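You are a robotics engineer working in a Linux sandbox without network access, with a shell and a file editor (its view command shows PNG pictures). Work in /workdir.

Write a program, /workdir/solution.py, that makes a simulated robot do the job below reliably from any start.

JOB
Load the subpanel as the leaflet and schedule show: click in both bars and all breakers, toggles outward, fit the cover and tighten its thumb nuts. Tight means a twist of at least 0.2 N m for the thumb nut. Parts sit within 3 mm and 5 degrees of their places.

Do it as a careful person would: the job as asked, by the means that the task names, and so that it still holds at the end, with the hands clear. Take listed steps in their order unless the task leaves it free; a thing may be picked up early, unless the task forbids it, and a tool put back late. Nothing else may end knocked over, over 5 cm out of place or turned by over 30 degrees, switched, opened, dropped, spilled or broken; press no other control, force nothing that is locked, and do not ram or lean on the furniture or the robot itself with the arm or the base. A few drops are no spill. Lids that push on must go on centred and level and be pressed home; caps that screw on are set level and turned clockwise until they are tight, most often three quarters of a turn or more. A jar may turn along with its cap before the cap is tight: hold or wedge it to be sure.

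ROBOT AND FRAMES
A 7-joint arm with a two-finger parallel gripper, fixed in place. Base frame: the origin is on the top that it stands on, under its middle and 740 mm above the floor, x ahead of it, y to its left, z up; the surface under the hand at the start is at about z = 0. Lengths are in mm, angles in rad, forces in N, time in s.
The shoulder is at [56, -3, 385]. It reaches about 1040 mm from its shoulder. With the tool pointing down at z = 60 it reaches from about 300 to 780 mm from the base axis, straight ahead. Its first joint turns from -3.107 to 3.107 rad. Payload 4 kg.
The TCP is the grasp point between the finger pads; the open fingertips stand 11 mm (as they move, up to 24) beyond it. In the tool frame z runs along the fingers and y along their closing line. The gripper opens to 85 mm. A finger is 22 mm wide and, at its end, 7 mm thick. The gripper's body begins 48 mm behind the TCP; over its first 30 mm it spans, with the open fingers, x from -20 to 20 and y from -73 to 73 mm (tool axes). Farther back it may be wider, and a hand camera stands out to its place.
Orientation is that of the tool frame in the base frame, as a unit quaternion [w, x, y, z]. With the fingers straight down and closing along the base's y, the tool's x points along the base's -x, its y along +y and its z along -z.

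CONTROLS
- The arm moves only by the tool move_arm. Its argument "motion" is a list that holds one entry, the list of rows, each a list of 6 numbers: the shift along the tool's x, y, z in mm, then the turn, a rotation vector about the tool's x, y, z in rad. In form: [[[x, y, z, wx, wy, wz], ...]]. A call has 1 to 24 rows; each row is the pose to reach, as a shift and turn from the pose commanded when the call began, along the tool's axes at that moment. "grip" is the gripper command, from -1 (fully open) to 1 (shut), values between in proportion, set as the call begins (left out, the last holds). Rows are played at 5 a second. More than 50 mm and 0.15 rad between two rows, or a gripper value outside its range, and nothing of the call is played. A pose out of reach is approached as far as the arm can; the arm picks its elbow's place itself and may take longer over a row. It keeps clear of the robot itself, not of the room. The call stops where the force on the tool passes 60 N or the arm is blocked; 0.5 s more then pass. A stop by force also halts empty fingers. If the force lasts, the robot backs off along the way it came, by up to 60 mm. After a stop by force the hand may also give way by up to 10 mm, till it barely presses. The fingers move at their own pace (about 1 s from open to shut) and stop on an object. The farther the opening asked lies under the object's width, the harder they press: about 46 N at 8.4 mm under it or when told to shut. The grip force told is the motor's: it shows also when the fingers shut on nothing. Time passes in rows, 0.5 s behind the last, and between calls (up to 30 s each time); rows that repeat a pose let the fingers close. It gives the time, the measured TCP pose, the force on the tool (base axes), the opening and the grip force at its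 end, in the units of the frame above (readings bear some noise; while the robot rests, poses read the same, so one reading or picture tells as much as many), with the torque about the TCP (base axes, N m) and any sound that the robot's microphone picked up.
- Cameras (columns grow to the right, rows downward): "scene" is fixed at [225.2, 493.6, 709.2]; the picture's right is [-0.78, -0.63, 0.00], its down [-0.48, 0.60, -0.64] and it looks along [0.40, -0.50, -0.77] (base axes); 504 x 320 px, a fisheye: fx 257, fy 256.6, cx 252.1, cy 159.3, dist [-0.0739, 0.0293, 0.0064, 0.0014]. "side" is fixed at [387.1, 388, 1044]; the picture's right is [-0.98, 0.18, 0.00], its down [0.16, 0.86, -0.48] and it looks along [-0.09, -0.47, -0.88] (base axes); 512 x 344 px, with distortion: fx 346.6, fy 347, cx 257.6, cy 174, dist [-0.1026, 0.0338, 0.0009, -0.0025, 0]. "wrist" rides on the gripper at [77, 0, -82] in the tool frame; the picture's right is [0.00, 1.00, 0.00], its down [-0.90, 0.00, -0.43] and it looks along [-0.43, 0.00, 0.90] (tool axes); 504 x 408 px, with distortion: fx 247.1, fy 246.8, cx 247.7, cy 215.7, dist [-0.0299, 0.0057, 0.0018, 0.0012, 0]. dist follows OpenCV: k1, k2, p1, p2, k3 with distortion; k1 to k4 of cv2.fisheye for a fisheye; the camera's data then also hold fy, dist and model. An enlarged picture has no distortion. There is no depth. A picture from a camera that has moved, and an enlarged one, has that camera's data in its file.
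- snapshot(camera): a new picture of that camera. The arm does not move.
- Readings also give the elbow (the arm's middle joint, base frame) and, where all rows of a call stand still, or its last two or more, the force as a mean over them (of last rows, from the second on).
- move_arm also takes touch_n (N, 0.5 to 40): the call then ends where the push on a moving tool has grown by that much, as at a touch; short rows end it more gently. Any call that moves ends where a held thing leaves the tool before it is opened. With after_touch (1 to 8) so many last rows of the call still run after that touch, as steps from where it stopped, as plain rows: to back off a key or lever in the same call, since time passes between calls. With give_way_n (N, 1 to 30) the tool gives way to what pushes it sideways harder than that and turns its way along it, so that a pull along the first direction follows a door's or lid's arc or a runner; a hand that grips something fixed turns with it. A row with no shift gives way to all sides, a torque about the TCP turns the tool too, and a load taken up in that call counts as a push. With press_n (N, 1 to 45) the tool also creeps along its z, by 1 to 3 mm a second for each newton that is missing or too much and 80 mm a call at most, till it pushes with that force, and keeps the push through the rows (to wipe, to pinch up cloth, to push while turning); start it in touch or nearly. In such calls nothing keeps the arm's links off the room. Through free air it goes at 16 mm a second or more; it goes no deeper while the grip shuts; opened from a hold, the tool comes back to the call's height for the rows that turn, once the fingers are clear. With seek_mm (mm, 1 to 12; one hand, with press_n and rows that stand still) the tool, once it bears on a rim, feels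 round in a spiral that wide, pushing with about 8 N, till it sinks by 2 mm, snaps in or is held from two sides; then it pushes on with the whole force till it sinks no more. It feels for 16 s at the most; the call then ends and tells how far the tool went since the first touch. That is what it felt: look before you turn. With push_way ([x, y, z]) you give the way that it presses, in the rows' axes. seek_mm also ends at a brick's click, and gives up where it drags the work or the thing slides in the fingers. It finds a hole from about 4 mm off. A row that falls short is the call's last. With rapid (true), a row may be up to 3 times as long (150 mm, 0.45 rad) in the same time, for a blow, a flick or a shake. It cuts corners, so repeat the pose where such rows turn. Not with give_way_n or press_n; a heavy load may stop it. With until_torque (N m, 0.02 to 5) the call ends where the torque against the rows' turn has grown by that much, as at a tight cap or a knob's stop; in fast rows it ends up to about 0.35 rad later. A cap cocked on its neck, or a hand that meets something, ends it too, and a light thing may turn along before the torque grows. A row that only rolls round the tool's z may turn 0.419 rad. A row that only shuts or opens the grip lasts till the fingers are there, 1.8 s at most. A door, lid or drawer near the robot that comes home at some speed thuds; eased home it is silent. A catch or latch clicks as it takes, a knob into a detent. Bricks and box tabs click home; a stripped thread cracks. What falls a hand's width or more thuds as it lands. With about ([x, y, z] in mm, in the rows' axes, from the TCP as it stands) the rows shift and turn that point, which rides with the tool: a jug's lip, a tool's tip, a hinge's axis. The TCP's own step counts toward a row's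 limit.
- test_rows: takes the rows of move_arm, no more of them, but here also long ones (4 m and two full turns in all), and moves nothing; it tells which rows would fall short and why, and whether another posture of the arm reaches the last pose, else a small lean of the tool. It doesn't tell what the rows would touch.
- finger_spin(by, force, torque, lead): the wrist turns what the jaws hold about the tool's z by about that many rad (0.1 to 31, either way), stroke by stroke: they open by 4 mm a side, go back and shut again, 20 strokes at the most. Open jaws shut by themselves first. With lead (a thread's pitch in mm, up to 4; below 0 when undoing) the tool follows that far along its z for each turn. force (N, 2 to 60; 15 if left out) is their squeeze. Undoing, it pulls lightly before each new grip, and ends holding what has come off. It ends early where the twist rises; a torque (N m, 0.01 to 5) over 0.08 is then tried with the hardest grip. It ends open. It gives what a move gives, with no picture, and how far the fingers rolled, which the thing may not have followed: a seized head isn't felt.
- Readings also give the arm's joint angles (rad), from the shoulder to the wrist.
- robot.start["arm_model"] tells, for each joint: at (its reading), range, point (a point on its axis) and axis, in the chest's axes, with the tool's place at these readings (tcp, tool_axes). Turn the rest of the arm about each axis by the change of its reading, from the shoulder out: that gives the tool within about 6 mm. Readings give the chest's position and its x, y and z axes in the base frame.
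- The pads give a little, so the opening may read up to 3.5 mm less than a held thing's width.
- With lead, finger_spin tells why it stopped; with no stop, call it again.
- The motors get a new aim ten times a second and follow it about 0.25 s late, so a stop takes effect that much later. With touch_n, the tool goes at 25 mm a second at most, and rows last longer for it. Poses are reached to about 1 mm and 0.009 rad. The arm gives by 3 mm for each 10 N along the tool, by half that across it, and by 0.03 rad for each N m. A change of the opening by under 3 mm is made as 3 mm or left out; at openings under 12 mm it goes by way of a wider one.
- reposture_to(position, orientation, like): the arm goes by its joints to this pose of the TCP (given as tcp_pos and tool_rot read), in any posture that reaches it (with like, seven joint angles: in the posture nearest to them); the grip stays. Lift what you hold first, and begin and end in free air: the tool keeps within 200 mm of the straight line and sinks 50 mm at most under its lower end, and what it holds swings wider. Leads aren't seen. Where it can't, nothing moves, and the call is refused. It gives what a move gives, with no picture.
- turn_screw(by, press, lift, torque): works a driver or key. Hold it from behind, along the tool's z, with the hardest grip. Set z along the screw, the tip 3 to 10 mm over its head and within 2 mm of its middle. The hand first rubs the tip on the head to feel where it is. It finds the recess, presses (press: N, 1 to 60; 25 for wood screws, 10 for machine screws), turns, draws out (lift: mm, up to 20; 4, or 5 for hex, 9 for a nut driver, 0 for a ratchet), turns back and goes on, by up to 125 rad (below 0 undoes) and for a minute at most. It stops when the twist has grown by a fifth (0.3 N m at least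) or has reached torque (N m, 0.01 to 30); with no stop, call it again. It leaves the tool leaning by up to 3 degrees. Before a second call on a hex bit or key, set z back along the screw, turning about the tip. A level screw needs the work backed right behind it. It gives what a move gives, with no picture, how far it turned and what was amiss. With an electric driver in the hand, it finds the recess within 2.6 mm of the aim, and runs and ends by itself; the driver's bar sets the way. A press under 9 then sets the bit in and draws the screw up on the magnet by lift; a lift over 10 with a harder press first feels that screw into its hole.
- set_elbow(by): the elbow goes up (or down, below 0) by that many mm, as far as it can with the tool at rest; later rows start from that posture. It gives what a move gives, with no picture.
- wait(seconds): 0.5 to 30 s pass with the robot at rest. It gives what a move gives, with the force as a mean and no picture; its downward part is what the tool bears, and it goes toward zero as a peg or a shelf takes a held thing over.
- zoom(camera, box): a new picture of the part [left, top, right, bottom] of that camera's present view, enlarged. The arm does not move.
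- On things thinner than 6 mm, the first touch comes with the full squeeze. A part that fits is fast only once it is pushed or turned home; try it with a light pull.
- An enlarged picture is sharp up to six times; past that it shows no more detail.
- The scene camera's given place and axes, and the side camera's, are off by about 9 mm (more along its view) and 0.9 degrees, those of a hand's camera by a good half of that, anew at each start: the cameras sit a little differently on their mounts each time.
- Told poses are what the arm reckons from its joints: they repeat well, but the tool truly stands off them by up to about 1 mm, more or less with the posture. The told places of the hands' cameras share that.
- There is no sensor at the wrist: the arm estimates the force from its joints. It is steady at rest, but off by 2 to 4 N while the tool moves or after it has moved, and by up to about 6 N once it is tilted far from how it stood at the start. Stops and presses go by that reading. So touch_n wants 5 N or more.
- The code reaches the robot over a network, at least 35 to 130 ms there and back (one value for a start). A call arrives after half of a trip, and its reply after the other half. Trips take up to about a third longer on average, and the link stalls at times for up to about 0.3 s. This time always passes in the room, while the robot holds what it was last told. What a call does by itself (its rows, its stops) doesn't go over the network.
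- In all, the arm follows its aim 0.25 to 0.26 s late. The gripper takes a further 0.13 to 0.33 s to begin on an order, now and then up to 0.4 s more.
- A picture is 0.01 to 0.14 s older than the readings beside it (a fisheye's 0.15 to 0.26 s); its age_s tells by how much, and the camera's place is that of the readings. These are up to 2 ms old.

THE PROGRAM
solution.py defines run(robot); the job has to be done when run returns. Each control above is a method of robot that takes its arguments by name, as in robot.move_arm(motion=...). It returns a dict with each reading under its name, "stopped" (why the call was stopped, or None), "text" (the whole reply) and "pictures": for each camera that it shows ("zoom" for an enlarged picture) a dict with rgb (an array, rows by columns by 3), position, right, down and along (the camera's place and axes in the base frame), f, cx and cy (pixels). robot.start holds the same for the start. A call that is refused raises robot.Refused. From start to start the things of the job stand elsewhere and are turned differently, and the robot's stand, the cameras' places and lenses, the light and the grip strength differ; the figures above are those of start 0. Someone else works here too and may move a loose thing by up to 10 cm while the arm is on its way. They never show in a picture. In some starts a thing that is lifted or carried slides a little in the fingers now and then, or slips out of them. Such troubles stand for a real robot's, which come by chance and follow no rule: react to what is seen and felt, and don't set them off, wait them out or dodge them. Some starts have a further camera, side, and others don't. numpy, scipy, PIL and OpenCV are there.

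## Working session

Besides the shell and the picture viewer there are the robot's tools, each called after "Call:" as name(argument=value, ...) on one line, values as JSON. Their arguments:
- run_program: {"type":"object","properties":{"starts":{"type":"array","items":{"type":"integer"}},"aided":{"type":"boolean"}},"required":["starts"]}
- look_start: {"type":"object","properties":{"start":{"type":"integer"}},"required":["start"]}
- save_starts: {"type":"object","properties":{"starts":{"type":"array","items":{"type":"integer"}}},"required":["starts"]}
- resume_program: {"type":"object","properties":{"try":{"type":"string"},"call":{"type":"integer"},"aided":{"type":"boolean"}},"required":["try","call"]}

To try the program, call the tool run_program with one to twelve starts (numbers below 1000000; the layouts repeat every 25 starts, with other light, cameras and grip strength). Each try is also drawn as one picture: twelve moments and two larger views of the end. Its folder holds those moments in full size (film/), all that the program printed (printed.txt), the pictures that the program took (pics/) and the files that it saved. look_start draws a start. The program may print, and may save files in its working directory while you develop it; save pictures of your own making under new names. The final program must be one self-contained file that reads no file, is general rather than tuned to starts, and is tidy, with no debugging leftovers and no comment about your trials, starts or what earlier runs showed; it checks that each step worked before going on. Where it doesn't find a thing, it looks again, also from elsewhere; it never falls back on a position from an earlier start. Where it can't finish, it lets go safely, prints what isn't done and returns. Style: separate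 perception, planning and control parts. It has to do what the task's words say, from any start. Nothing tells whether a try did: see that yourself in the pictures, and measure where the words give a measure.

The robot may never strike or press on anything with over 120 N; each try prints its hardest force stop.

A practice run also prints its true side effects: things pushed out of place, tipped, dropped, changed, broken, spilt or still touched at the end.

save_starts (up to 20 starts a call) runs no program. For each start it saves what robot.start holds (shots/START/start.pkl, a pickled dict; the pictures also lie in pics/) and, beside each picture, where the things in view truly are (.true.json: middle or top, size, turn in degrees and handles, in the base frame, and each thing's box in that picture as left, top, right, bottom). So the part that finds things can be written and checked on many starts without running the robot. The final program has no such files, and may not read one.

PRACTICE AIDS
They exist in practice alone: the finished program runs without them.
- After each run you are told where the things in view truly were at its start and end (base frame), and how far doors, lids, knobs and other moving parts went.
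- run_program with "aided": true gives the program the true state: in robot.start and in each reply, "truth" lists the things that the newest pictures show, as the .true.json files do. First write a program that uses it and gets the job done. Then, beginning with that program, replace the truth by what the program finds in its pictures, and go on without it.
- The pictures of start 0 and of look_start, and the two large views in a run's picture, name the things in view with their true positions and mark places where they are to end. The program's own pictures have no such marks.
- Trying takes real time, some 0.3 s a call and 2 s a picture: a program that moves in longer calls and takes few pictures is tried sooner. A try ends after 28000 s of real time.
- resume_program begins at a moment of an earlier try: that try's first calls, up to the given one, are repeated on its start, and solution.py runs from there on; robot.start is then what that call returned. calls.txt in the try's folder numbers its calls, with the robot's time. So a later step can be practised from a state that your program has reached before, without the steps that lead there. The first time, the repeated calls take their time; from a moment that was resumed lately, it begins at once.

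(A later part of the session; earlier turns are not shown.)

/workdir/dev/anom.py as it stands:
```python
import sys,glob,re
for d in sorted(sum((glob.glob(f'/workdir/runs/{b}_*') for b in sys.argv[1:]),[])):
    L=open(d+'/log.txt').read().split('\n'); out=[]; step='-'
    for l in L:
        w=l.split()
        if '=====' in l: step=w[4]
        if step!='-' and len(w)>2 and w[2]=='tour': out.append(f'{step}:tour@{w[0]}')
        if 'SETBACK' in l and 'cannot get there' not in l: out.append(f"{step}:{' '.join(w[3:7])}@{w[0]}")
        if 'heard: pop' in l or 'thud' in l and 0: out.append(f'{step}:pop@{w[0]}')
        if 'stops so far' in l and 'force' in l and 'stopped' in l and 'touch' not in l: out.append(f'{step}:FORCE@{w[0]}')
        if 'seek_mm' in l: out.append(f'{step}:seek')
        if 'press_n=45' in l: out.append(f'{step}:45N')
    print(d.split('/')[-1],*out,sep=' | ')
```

Call:
run_program(starts=[354,360,371,358,363,339,340,341,342,343])

```text
start 354: the program ran to its end; ended at 1879 s after 947 calls; force stops 0; side effects: none; picture: runs/046_start354/film.png
truly, at the start (base frame, mm): subpanel middle [310.0, 250.0, 42.0], turned -90.0 degrees; panel cover middle [291.0, -103.0, 9.0], turned -89.0 degrees; neutral bar middle [496.0, -66.0, 7.0], turned 47.0 degrees; ground bar middle [526.0, -211.0, 7.0], turned 130.0 degrees; dryer breaker middle [209.0, 709.0, 25.0], turned -150.0 degrees; fifteen amp breaker middle [188.0, 618.0, 12.0], turned -156.0 degrees; ground fault breaker middle [270.0, 461.0, 12.0], turned 95.0 degrees; fifteen amp breaker middle [393.0, 721.0, 12.0], turned -60.0 degrees; fifteen amp breaker middle [316.0, 578.0, 12.0], turned -119.0 degrees; ground fault breaker middle [482.0, 242.0, 12.0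], turned -68.0 degrees; twenty amp breaker middle [161.0, 501.0, 12.0], turned 146.0 degrees; arc fault breaker middle [472.0, 442.0, 12.0], turned -153.0 degrees; twenty amp breaker middle [490.0, 669.0, 12.0], turned -41.0 degrees; range breaker middle [494.0, 778.0, 25.0], turned -165.0 degrees; arc fault breaker middle [79.0, 377.0, 12.0], turned 54.0 degrees; twenty amp breaker middle [430.0, 551.0, 12.0], turned 14.0 degrees
truly, at the end (base frame, mm): subpanel middle [310.0, 250.0, 42.0], turned -90.0 degrees; panel cover middle [311.0, 251.0, 75.0], turned -90.0 degrees; neutral bar middle [310.0, 363.0, 47.0], turned -90.0 degrees; ground bar middle [310.0, 137.0, 47.0], turned 90.0 degrees; dryer breaker middle [374.0, 291.0, 48.0], turned -90.0 degrees; fifteen amp breaker middle [336.0, 291.0, 48.0], turned -90.0 degrees; ground fault breaker middle [310.0, 292.0, 48.0], turned -90.0 degrees; fifteen amp breaker middle [259.0, 292.0, 48.0], turned -90.0 degrees; fifteen amp breaker middle [285.0, 292.0, 48.0], turned -90.0 degrees; ground fault breaker middle [234.0, 292.0, 48.0], turned -90.0 degrees; twenty amp breaker middle [386.0, 208.0, 48.0], turned -90.0 degrees; arc fault breaker middle [259.0, 209.0, 48.0], turned -90.0 degrees; twenty amp breaker middle [234.0, 209.0, 48.0], turned -90.0 degrees; range breaker middle [297.0, 209.0, 48.0], turned -90.0 degrees; arc fault breaker middle [361.0, 208.0, 48.0], turned -90.0 degrees; twenty amp breaker middle [336.0, 208.0, 48.0], turned -90.0 degrees
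step 16 t=1879 real=2188

start 360: the program ran to its end; ended at 1862 s after 975 calls; force stops 0; side effects: none; picture: runs/046_start360/film.png
truly, at the start (base frame, mm): subpanel middle [310.0, 150.0, 42.0], turned -90.0 degrees; panel cover middle [259.0, -209.0, 9.0], turned -97.0 degrees; neutral bar middle [490.0, 1.0, 9.0], turned 9.0 degrees; ground bar middle [538.0, -364.0, 7.0], turned -6.0 degrees; dryer breaker middle [405.0, 354.0, 25.0], turned 81.0 degrees; fifteen amp breaker middle [232.0, 596.0, 12.0], turned -89.0 degrees; ground fault breaker middle [92.0, 263.0, 12.0], turned -74.0 degrees; fifteen amp breaker middle [128.0, 635.0, 12.0], turned 126.0 degrees; fifteen amp breaker middle [92.0, 461.0, 12.0], turned 86.0 degrees; ground fault breaker middle [477.0, 232.0, 12.0], turned -133.0 degrees; twenty amp breaker middle [316.0, 636.0, 12.0], turned -53.0 degrees; arc fault breaker middle [140.0, 357.0, 12.0], turned -166.0 degrees; twenty amp breaker middle [302.0, 490.0, 12.0], turned -87.0 degrees; range breaker middle [486.0, 660.0, 25.0], turned -174.0 degrees; arc fault breaker middle [201.0, 482.0, 12.0], turned 78.0 degrees; twenty amp breaker middle [290.0, 349.0, 12.0], turned -54.0 degrees
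truly, at the end (base frame, mm): subpanel middle [310.0, 150.0, 42.0], turned -90.0 degrees; panel cover middle [311.0, 150.0, 75.0], turned -90.0 degrees; neutral bar middle [311.0, 263.0, 47.0], turned 90.0 degrees; ground bar middle [310.0, 37.0, 47.0], turned -89.0 degrees; dryer breaker middle [374.0, 192.0, 48.0], turned -90.0 degrees; fifteen amp breaker middle [285.0, 192.0, 48.0], turned -90.0 degrees; ground fault breaker middle [310.0, 192.0, 48.0], turned -90.0 degrees; fifteen amp breaker middle [336.0, 192.0, 48.0], turned -90.0 degrees; fifteen amp breaker middle [260.0, 192.0, 48.0], turned -90.0 degrees; ground fault breaker middle [234.0, 192.0, 48.0], turned -90.0 degrees; twenty amp breaker middle [387.0, 109.0, 48.0], turned -90.0 degrees; arc fault breaker middle [260.0, 109.0, 48.0], turned -90.0 degrees; twenty amp breaker middle [336.0, 109.0, 48.0], turned -90.0 degrees; range breaker middle [298.0, 109.0, 48.0], turned -90.0 degrees; arc fault breaker middle [361.0, 109.0, 48.0], turned -90.0 degrees; twenty amp breaker middle [234.0, 109.0, 48.0], turned -90.0 degrees
ground fault breaker, left column, place 6: it is no longer where it was; trying again
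range breaker, right column, place 4: it is no longer where it was; trying again
step 16 t=1862 real=2162

start 371: the program ran to its end; ended at 2193 s after 1153 calls; force stops 0; side effects: none; picture: runs/046_start371/film.png
truly, at the start (base frame, mm): subpanel middle [310.0, 150.0, 42.0], turned -90.0 degrees; panel cover middle [236.0, -241.0, 9.0], turned 88.0 degrees; neutral bar middle [288.0, -52.0, 7.0], turned -80.0 degrees; ground bar middle [486.0, -209.0, 7.0], turned -15.0 degrees; dryer breaker middle [464.0, 510.0, 25.0], turned -15.0 degrees; fifteen amp breaker middle [74.0, 343.0, 12.0], turned -28.0 degrees; ground fault breaker middle [204.0, 364.0, 34.0], turned -97.0 degrees; fifteen amp breaker middle [231.0, 579.0, 12.0], turned 53.0 degrees; fifteen amp breaker middle [327.0, 592.0, 12.0], turned 32.0 degrees; ground fault breaker middle [477.0, 142.0, 12.0], turned -101.0 degrees; twenty amp breaker middle [110.0, 576.0, 12.0], turned 50.0 degrees; arc fault breaker middle [397.0, 428.0, 12.0], turned 37.0 degrees; twenty amp breaker middle [302.0, 467.0, 12.0], turned -71.0 degrees; range breaker middle [461.0, 648.0, 25.0], turned 171.0 degrees; arc fault breaker middle [270.0, 357.0, 34.0], turned -115.0 degrees; twenty amp breaker middle [403.0, 348.0, 12.0], turned -156.0 degrees
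truly, at the end (base frame, mm): subpanel middle [310.0, 150.0, 42.0], turned -90.0 degrees; panel cover middle [311.0, 150.0, 75.0], turned 90.0 degrees; neutral bar middle [310.0, 263.0, 47.0], turned 90.0 degrees; ground bar middle [310.0, 37.0, 47.0], turned -90.0 degrees; dryer breaker middle [374.0, 192.0, 48.0], turned -90.0 degrees; fifteen amp breaker middle [336.0, 192.0, 48.0], turned -90.0 degrees; ground fault breaker middle [310.0, 192.0, 48.0], turned -90.0 degrees; fifteen amp breaker middle [259.0, 192.0, 48.0], turned -90.0 degrees; fifteen amp breaker middle [285.0, 192.0, 48.0], turned -90.0 degrees; ground fault breaker middle [234.0, 192.0, 48.0], turned -90.0 degrees; twenty amp breaker middle [336.0, 109.0, 48.0], turned -90.0 degrees; arc fault breaker middle [259.0, 109.0, 48.0], turned -90.0 degrees; twenty amp breaker middle [386.0, 109.0, 48.0], turned -90.0 degrees; range breaker middle [297.0, 109.0, 48.0], turned -90.0 degrees; arc fault breaker middle [361.0, 109.0, 48.0], turned -90.0 degrees; twenty amp breaker middle [234.0, 109.0, 48.0], turned -90.0 degrees
neutral bar, left holder: it slipped out of the fingers; trying again
neutral bar, left holder: it slipped out of the fingers; trying again
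15 A breaker, left column, place 2: it slipped out of the fingers; trying again
20 A breaker, right column, place 1: it slipped out of the fingers; trying again
arc fault breaker, right column, place 2: it slipped out of the fingers; trying again
20 A breaker, right column, place 6: it slipped out of the fingers; trying again
step 16 t=2192 real=2598

start 358: the program ran to its end; ended at 2298 s after 1162 calls; force stops 0; side effects: none; picture: runs/046_start358/film.png
truly, at the start (base frame, mm): subpanel middle [310.0, 100.0, 42.0], turned -90.0 degrees; panel cover middle [254.0, -234.0, 9.0], turned -92.0 degrees; neutral bar middle [469.0, -1.0, 7.0], turned 7.0 degrees; ground bar middle [503.0, -310.0, 7.0], turned -79.0 degrees; dryer breaker middle [370.0, 407.0, 25.0], turned -4.0 degrees; fifteen amp breaker middle [284.0, 457.0, 34.0], turned -88.0 degrees; ground fault breaker middle [96.0, 306.0, 12.0], turned -78.0 degrees; fifteen amp breaker middle [240.0, 633.0, 12.0], turned -148.0 degrees; fifteen amp breaker middle [200.0, 503.0, 12.0], turned -44.0 degrees; ground fault breaker middle [462.0, 301.0, 12.0], turned 42.0 degrees; twenty amp breaker middle [486.0, 587.0, 12.0], turned -151.0 degrees; arc fault breaker middle [88.0, 418.0, 12.0], turned -173.0 degrees; twenty amp breaker middle [350.0, 561.0, 12.0], turned -99.0 degrees; range breaker middle [491.0, 477.0, 25.0], turned 100.0 degrees; arc fault breaker middle [212.0, 317.0, 12.0], turned 119.0 degrees; twenty amp breaker middle [360.0, 286.0, 12.0], turned 33.0 degrees
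truly, at the end (base frame, mm): subpanel middle [310.0, 100.0, 42.0], turned -90.0 degrees; panel cover middle [311.0, 99.0, 75.0], turned -90.0 degrees; neutral bar middle [310.0, 213.0, 47.0], turned 90.0 degrees; ground bar middle [311.0, -13.0, 47.0], turned -90.0 degrees; dryer breaker middle [374.0, 141.0, 48.0], turned -90.0 degrees; fifteen amp breaker middle [260.0, 141.0, 48.0], turned -90.0 degrees; ground fault breaker middle [310.0, 141.0, 48.0], turned -90.0 degrees; fifteen amp breaker middle [285.0, 141.0, 48.0], turned -90.0 degrees; fifteen amp breaker middle [336.0, 141.0, 48.0], turned -90.0 degrees; ground fault breaker middle [234.0, 141.0, 48.0], turned -90.0 degrees; twenty amp breaker middle [336.0, 58.0, 48.0], turned -90.0 degrees; arc fault breaker middle [361.0, 58.0, 48.0], turned -90.0 degrees; twenty amp breaker middle [234.0, 58.0, 48.0], turned -90.0 degrees; range breaker middle [298.0, 58.0, 48.0], turned -90.0 degrees; arc fault breaker middle [260.0, 58.0, 48.0], turned -90.0 degrees; twenty amp breaker middle [387.0, 58.0, 48.0], turned -90.0 degrees
neutral bar, left holder: it slipped out of the fingers; trying again
ground bar, right holder: it slipped out of the fingers; trying again
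dryer breaker, left column, place 1: it is no longer where it was; trying again
15 A breaker, left column, place 2: it slipped out of the fingers; trying again
ground fault breaker, left column, place 3: it slipped out of the fingers; trying again
arc fault breaker, right column, place 2: it slipped out of the fingers; trying again
step 16 t=2298 real=2694

start 363: the program ran to its end; ended at 2288 s after 1097 calls; force stops 0; side effects: none; picture: runs/046_start363/film.png
truly, at the start (base frame, mm): subpanel middle [310.0, 250.0, 42.0], turned -90.0 degrees; panel cover middle [270.0, -106.0, 9.0], turned -80.0 degrees; neutral bar middle [457.0, -52.0, 9.0], turned -15.0 degrees; ground bar middle [551.0, -191.0, 7.0], turned 67.0 degrees; dryer breaker middle [492.0, 504.0, 25.0], turned 88.0 degrees; fifteen amp breaker middle [339.0, 714.0, 12.0], turned 28.0 degrees; ground fault breaker middle [97.0, 398.0, 12.0], turned 85.0 degrees; fifteen amp breaker middle [281.0, 595.0, 12.0], turned 138.0 degrees; fifteen amp breaker middle [463.0, 685.0, 12.0], turned -26.0 degrees; ground fault breaker middle [438.0, 598.0, 12.0], turned -177.0 degrees; twenty amp breaker middle [281.0, 499.0, 12.0], turned 111.0 degrees; arc fault breaker middle [123.0, 510.0, 12.0], turned 14.0 degrees; twenty amp breaker middle [71.0, 655.0, 12.0], turned -123.0 degrees; range breaker middle [206.0, 678.0, 25.0], turned -61.0 degrees; arc fault breaker middle [482.0, 404.0, 12.0], turned 74.0 degrees; twenty amp breaker middle [291.0, 427.0, 34.0], turned 180.0 degrees
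truly, at the end (base frame, mm): subpanel middle [310.0, 250.0, 42.0], turned -90.0 degrees; panel cover middle [309.0, 251.0, 75.0], turned -90.0 degrees; neutral bar middle [310.0, 363.0, 47.0], turned -90.0 degrees; ground bar middle [310.0, 137.0, 47.0], turned -90.0 degrees; dryer breaker middle [374.0, 292.0, 48.0], turned -90.0 degrees; fifteen amp breaker middle [285.0, 292.0, 48.0], turned -90.0 degrees; ground fault breaker middle [234.0, 292.0, 48.0], turned -90.0 degrees; fifteen amp breaker middle [336.0, 292.0, 48.0], turned -90.0 degrees; fifteen amp breaker middle [259.0, 292.0, 48.0], turned -90.0 degrees; ground fault breaker middle [310.0, 292.0, 48.0], turned -90.0 degrees; twenty amp breaker middle [386.0, 209.0, 48.0], turned -90.0 degrees; arc fault breaker middle [259.0, 209.0, 48.0], turned -90.0 degrees; twenty amp breaker middle [336.0, 209.0, 48.0], turned -90.0 degrees; range breaker middle [298.0, 209.0, 48.0], turned -90.0 degrees; arc fault breaker middle [361.0, 209.0, 48.0], turned -90.0 degrees; twenty amp breaker middle [234.0, 209.0, 48.0], turned -90.0 degrees
ground bar, right holder: it slipped out of the fingers; trying again
15 A breaker, left column, place 4: it slipped out of the fingers; trying again
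15 A breaker, left column, place 4: it slipped out of the fingers; trying again
cover, on the studs: it slipped out of the fingers; trying again
step 16 t=2288 real=2908

start 339: the program ran to its end; ended at 1944 s after 1008 calls; force stops 0; side effects: none; picture: runs/046_start339/film.png
truly, at the start (base frame, mm): subpanel middle [286.0, 243.0, 42.0], turned -92.0 degrees; panel cover middle [302.0, -109.0, 9.0], turned -96.0 degrees; neutral bar middle [496.0, 74.0, 7.0], turned 178.0 degrees; ground bar middle [631.0, -155.0, 7.0], turned -56.0 degrees; dryer breaker middle [326.0, 768.0, 25.0], turned -83.0 degrees; fifteen amp breaker middle [271.0, 660.0, 12.0], turned -173.0 degrees; ground fault breaker middle [147.0, 479.0, 12.0], turned 24.0 degrees; fifteen amp breaker middle [336.0, 579.0, 34.0], turned -92.0 degrees; fifteen amp breaker middle [235.0, 568.0, 12.0], turned -41.0 degrees; ground fault breaker middle [504.0, 555.0, 12.0], turned 134.0 degrees; twenty amp breaker middle [127.0, 722.0, 12.0], turned -128.0 degrees; arc fault breaker middle [432.0, 696.0, 12.0], turned -18.0 degrees; twenty amp breaker middle [36.0, 415.0, 12.0], turned -88.0 degrees; range breaker middle [101.0, 582.0, 25.0], turned -173.0 degrees; arc fault breaker middle [400.0, 515.0, 12.0], turned -136.0 degrees; twenty amp breaker middle [319.0, 448.0, 34.0], turned -69.0 degrees
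truly, at the end (base frame, mm): subpanel middle [286.0, 242.0, 42.0], turned -92.0 degrees; panel cover middle [286.0, 242.0, 75.0], turned -92.0 degrees; neutral bar middle [290.0, 355.0, 47.0], turned 88.0 degrees; ground bar middle [281.0, 129.0, 47.0], turned -92.0 degrees; dryer breaker middle [351.0, 281.0, 48.0], turned -92.0 degrees; fifteen amp breaker middle [313.0, 283.0, 48.0], turned -92.0 degrees; ground fault breaker middle [211.0, 287.0, 48.0], turned -93.0 degrees; fifteen amp breaker middle [262.0, 285.0, 48.0], turned -92.0 degrees; fifteen amp breaker middle [237.0, 286.0, 48.0], turned -93.0 degrees; ground fault breaker middle [287.0, 284.0, 48.0], turned -93.0 degrees; twenty amp breaker middle [208.0, 204.0, 48.0], turned -92.0 degrees; arc fault breaker middle [335.0, 199.0, 48.0], turned -92.0 degrees; twenty amp breaker middle [360.0, 198.0, 48.0], turned -93.0 degrees; range breaker middle [271.0, 201.0, 48.0], turned -92.0 degrees; arc fault breaker middle [233.0, 203.0, 48.0], turned -92.0 degrees; twenty amp breaker middle [309.0, 200.0, 48.0], turned -93.0 degrees
step 16 t=1944 real=2287

start 340: the program ran to its end; ended at 1753 s after 921 calls; force stops 0; side effects: none; picture: runs/046_start340/film.png
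truly, at the start (base frame, mm): subpanel middle [349.0, -72.0, 42.0], turned -133.0 degrees; panel cover middle [95.0, -316.0, 9.0], turned -124.0 degrees; neutral bar middle [360.0, -570.0, 7.0], turned 142.0 degrees; ground bar middle [303.0, -450.0, 7.0], turned -30.0 degrees; dryer breaker middle [271.0, 267.0, 25.0], turned -162.0 degrees; fifteen amp breaker middle [534.0, 252.0, 34.0], turned 137.0 degrees; ground fault breaker middle [522.0, 64.0, 12.0], turned 46.0 degrees; fifteen amp breaker middle [703.0, 106.0, 12.0], turned 117.0 degrees; fifteen amp breaker middle [637.0, 274.0, 34.0], turned -144.0 degrees; ground fault breaker middle [461.0, 362.0, 12.0], turned -107.0 degrees; twenty amp breaker middle [782.0, 50.0, 12.0], turned 50.0 degrees; arc fault breaker middle [444.0, 164.0, 12.0], turned 15.0 degrees; twenty amp breaker middle [783.0, 214.0, 12.0], turned -109.0 degrees; range breaker middle [639.0, 175.0, 34.0], turned -124.0 degrees; arc fault breaker middle [590.0, -89.0, 12.0], turned 59.0 degrees; twenty amp breaker middle [656.0, 9.0, 12.0], turned -22.0 degrees
truly, at the end (base frame, mm): subpanel middle [350.0, -72.0, 42.0], turned -133.0 degrees; panel cover middle [351.0, -72.0, 75.0], turned -133.0 degrees; neutral bar middle [426.0, 11.0, 47.0], turned -133.0 degrees; ground bar middle [273.0, -155.0, 47.0], turned 47.0 degrees; dryer breaker middle [424.0, -84.0, 48.0], turned -133.0 degrees; fifteen amp breaker middle [359.0, -24.0, 48.0], turned -132.0 degrees; ground fault breaker middle [322.0, 10.0, 48.0], turned -132.0 degrees; fifteen amp breaker middle [340.0, -7.0, 48.0], turned -133.0 degrees; fifteen amp breaker middle [396.0, -58.0, 48.0], turned -133.0 degrees; ground fault breaker middle [378.0, -41.0, 48.0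], turned -133.0 degrees; twenty amp breaker middle [265.0, -51.0, 48.0], turned -132.0 degrees; arc fault breaker middle [284.0, -68.0, 48.0], turned -132.0 degrees; twenty amp breaker middle [340.0, -120.0, 48.0], turned -133.0 degrees; range breaker middle [312.0, -94.0, 48.0], turned -132.0 degrees; arc fault breaker middle [359.0, -137.0, 48.0], turned -133.0 degrees; twenty amp breaker middle [378.0, -154.0, 48.0], turned -132.0 degrees
step 16 t=1753 real=2047

start 341: the program ran to its end; ended at 1889 s after 947 calls; force stops 0; side effects: none; picture: runs/046_start341/film.png
truly, at the start (base frame, mm): subpanel middle [310.0, 200.0, 42.0], turned -90.0 degrees; panel cover middle [297.0, -149.0, 9.0], turned -97.0 degrees; neutral bar middle [479.0, 136.0, 7.0], turned 165.0 degrees; ground bar middle [576.0, -276.0, 7.0], turned 61.0 degrees; dryer breaker middle [371.0, 658.0, 25.0], turned -175.0 degrees; fifteen amp breaker middle [461.0, 539.0, 12.0], turned 74.0 degrees; ground fault breaker middle [150.0, 497.0, 12.0], turned 138.0 degrees; fifteen amp breaker middle [357.0, 520.0, 12.0], turned 172.0 degrees; fifteen amp breaker middle [150.0, 718.0, 12.0], turned -140.0 degrees; ground fault breaker middle [489.0, 417.0, 12.0], turned 119.0 degrees; twenty amp breaker middle [289.0, 642.0, 34.0], turned -74.0 degrees; arc fault breaker middle [252.0, 510.0, 12.0], turned -166.0 degrees; twenty amp breaker middle [374.0, 404.0, 12.0], turned -46.0 degrees; range breaker middle [489.0, 689.0, 25.0], turned 96.0 degrees; arc fault breaker middle [231.0, 391.0, 12.0], turned -49.0 degrees; twenty amp breaker middle [39.0, 468.0, 12.0], turned -111.0 degrees
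truly, at the end (base frame, mm): subpanel middle [310.0, 200.0, 42.0], turned -90.0 degrees; panel cover middle [297.0, -149.0, 9.0], turned -97.0 degrees; neutral bar middle [310.0, 313.0, 47.0], turned 90.0 degrees; ground bar middle [310.0, 87.0, 47.0], turned -90.0 degrees; dryer breaker middle [374.0, 242.0, 48.0], turned -90.0 degrees; fifteen amp breaker middle [259.0, 242.0, 48.0], turned -90.0 degrees; ground fault breaker middle [310.0, 242.0, 48.0], turned -90.0 degrees; fifteen amp breaker middle [285.0, 242.0, 48.0], turned -90.0 degrees; fifteen amp breaker middle [335.0, 242.0, 48.0], turned -90.0 degrees; ground fault breaker middle [234.0, 242.0, 48.0], turned -90.0 degrees; twenty amp breaker middle [386.0, 159.0, 48.0], turned -90.0 degrees; arc fault breaker middle [361.0, 159.0, 48.0], turned -90.0 degrees; twenty amp breaker middle [374.0, 404.0, 12.0], turned -46.0 degrees; range breaker middle [159.0, 491.0, 32.0], turned 39.0 degrees; arc fault breaker middle [231.0, 391.0, 12.0], turned -49.0 degrees; twenty amp breaker middle [335.0, 159.0, 48.0], turned -90.0 degrees
range breaker, right column, place 4: the arm was held up on its way: stopped in row 7: th
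Stopped: no range breaker is to be seen. Not done: range breaker (right column, place 4); 
step 11 t=1889 real=2062

start 342: the program ran to its end; ended at 1803 s after 959 calls; force stops 0; side effects: none; picture: runs/046_start342/film.png
truly, at the start (base frame, mm): subpanel middle [310.0, 250.0, 42.0], turned -90.0 degrees; panel cover middle [303.0, -123.0, 9.0], turned -86.0 degrees; neutral bar middle [581.0, -48.0, 7.0], turned 118.0 degrees; ground bar middle [566.0, -249.0, 7.0], turned -93.0 degrees; dryer breaker middle [452.0, 542.0, 25.0], turned -137.0 degrees; fifteen amp breaker middle [214.0, 489.0, 12.0], turned -85.0 degrees; ground fault breaker middle [491.0, 292.0, 12.0], turned 77.0 degrees; fifteen amp breaker middle [124.0, 552.0, 12.0], turned -83.0 degrees; fifteen amp breaker middle [281.0, 753.0, 12.0], turned 26.0 degrees; ground fault breaker middle [293.0, 484.0, 34.0], turned -104.0 degrees; twenty amp breaker middle [462.0, 707.0, 12.0], turned -81.0 degrees; arc fault breaker middle [124.0, 675.0, 12.0], turned 12.0 degrees; twenty amp breaker middle [342.0, 584.0, 12.0], turned 88.0 degrees; range breaker middle [236.0, 614.0, 25.0], turned 36.0 degrees; arc fault breaker middle [113.0, 448.0, 12.0], turned 157.0 degrees; twenty amp breaker middle [357.0, 476.0, 34.0], turned -87.0 degrees
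truly, at the end (base frame, mm): subpanel middle [311.0, 250.0, 42.0], turned -90.0 degrees; panel cover middle [310.0, 250.0, 75.0], turned -90.0 degrees; neutral bar middle [310.0, 363.0, 47.0], turned 90.0 degrees; ground bar middle [311.0, 137.0, 47.0], turned 90.0 degrees; dryer breaker middle [374.0, 291.0, 48.0], turned -90.0 degrees; fifteen amp breaker middle [285.0, 291.0, 48.0], turned -90.0 degrees; ground fault breaker middle [310.0, 291.0, 48.0], turned -90.0 degrees; fifteen amp breaker middle [336.0, 291.0, 48.0], turned -90.0 degrees; fifteen amp breaker middle [260.0, 291.0, 48.0], turned -90.0 degrees; ground fault breaker middle [234.0, 291.0, 48.0], turned -90.0 degrees; twenty amp breaker middle [234.0, 208.0, 48.0], turned -90.0 degrees; arc fault breaker middle [260.0, 208.0, 48.0], turned -90.0 degrees; twenty amp breaker middle [387.0, 208.0, 48.0], turned -90.0 degrees; range breaker middle [298.0, 208.0, 48.0], turned -90.0 degrees; arc fault breaker middle [361.0, 208.0, 48.0], turned -90.0 degrees; twenty amp breaker middle [336.0, 208.0, 48.0], turned -90.0 degrees
step 16 t=1803 real=2097

start 343: the program ran to its end; ended at 1691 s after 713 calls; force stops 0; side effects: none; picture: runs/046_start343/film.png
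truly, at the start (base frame, mm): subpanel middle [310.0, 250.0, 42.0], turned -90.0 degrees; panel cover middle [282.0, -80.0, 9.0], turned -100.0 degrees; neutral bar middle [488.0, 65.0, 7.0], turned -173.0 degrees; ground bar middle [558.0, -253.0, 7.0], turned -116.0 degrees; dryer breaker middle [486.0, 782.0, 25.0], turned 150.0 degrees; fifteen amp breaker middle [255.0, 602.0, 34.0], turned 68.0 degrees; ground fault breaker middle [339.0, 671.0, 12.0], turned -72.0 degrees; fifteen amp breaker middle [210.0, 691.0, 12.0], turned 136.0 degrees; fifteen amp breaker middle [31.0, 662.0, 12.0], turned -80.0 degrees; ground fault breaker middle [241.0, 475.0, 12.0], turned 13.0 degrees; twenty amp breaker middle [360.0, 577.0, 12.0], turned -140.0 degrees; arc fault breaker middle [104.0, 517.0, 12.0], turned 105.0 degrees; twenty amp breaker middle [492.0, 567.0, 12.0], turned 123.0 degrees; range breaker middle [330.0, 793.0, 25.0], turned -164.0 degrees; arc fault breaker middle [30.0, 297.0, 12.0], turned -5.0 degrees; twenty amp breaker middle [401.0, 452.0, 12.0], turned 31.0 degrees
truly, at the end (base frame, mm): subpanel middle [310.0, 250.0, 42.0], turned -90.0 degrees; panel cover middle [282.0, -80.0, 9.0], turned -100.0 degrees; neutral bar middle [310.0, 363.0, 47.0], turned -90.0 degrees; ground bar middle [310.0, 137.0, 47.0], turned 90.0 degrees; dryer breaker middle [373.0, 290.0, 54.0], turned -92.0 degrees; fifteen amp breaker middle [255.0, 602.0, 34.0], turned 68.0 degrees; ground fault breaker middle [339.0, 671.0, 12.0], turned -72.0 degrees; fifteen amp breaker middle [210.0, 691.0, 12.0], turned 136.0 degrees; fifteen amp breaker middle [31.0, 662.0, 12.0], turned -80.0 degrees; ground fault breaker middle [241.0, 475.0, 12.0], turned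 13.0 degrees; twenty amp breaker middle [360.0, 577.0, 12.0], turned -140.0 degrees; arc fault breaker middle [104.0, 517.0, 12.0], turned 105.0 degrees; twenty amp breaker middle [492.0, 567.0, 12.0], turned 123.0 degrees; range breaker middle [330.0, 793.0, 25.0], turned -164.0 degrees; arc fault breaker middle [30.0, 297.0, 12.0], turned -5.0 degrees; twenty amp breaker middle [401.0, 452.0, 12.0], turned 31.0 degrees
dryer breaker, left column, place 1: it is no longer where it was; trying again
dryer breaker, left column, place 1: it is no longer where it was; trying again
dryer breaker, left column, place 1: it slipped out of the fingers; trying again
Stopped: no dryer breaker is to be seen. Not done: dryer breaker (left column, place 1); 1
step 2 t=1691 real=2176
```

```bash
cd /workdir && wc -l src/*.py && python dev/anom.py 046 2>&1 | cut -c1-220 | head -80
```

```text
   213 src/a_geometry.py
   321 src/b_things.py
   259 src/c_vision.py
   446 src/d_search.py
   367 src/e_plan.py
   149 src/f_control.py
   539 src/g_job.py
  2294 total
046_start339 | 4:pop@344 | 4:seek | 4:45N | 4:45N | 4:45N | 4:pop@387 | 4:45N | 15:seek | 16:seek
046_start340 | 2:45N | 11:45N
046_start341 | 11:the arm was held@603 | 11:tour@609 | 11:tour@662 | 11:tour@726 | 11:no range breaker is@781 | 11:tour@796 | 11:tour@841 | 11:tour@892 | 11:no range breaker is@946
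046_start342 | 7:tour@454 | 14:seek
046_start343 | 2:it is no longer@181 | 2:it is no longer@207 | 2:it slipped out of@235 | 2:tour@281 | 2:tour@357 | 2:tour@445 | 2:no dryer breaker is@492 | 2:tour@503 | 2:tour@578 | 2:tour@664 | 2:no dryer breaker is@712
046_start354 | 16:seek
046_start358 | 0:it slipped out of@94 | 1:it slipped out of@155 | 2:it is no longer@225 | 3:it slipped out of@283 | 4:it slipped out of@419 | 9:it slipped out of@641 | 12:tour@801 | 16:seek
046_start360 | 7:it is no longer@435 | 11:it is no longer@617 | 15:seek
046_start363 | 1:it slipped out of@114 | 5:it slipped out of@370 | 5:it slipped out of@394 | 14:it slipped out of@862 | 14:seek | 14:seek | 16:seek
046_start371 | 0:it slipped out of@101 | 0:it slipped out of@139 | 3:it slipped out of@333 | 8:it slipped out of@613 | 9:it slipped out of@688 | 13:it slipped out of@872 | 15:seek
```

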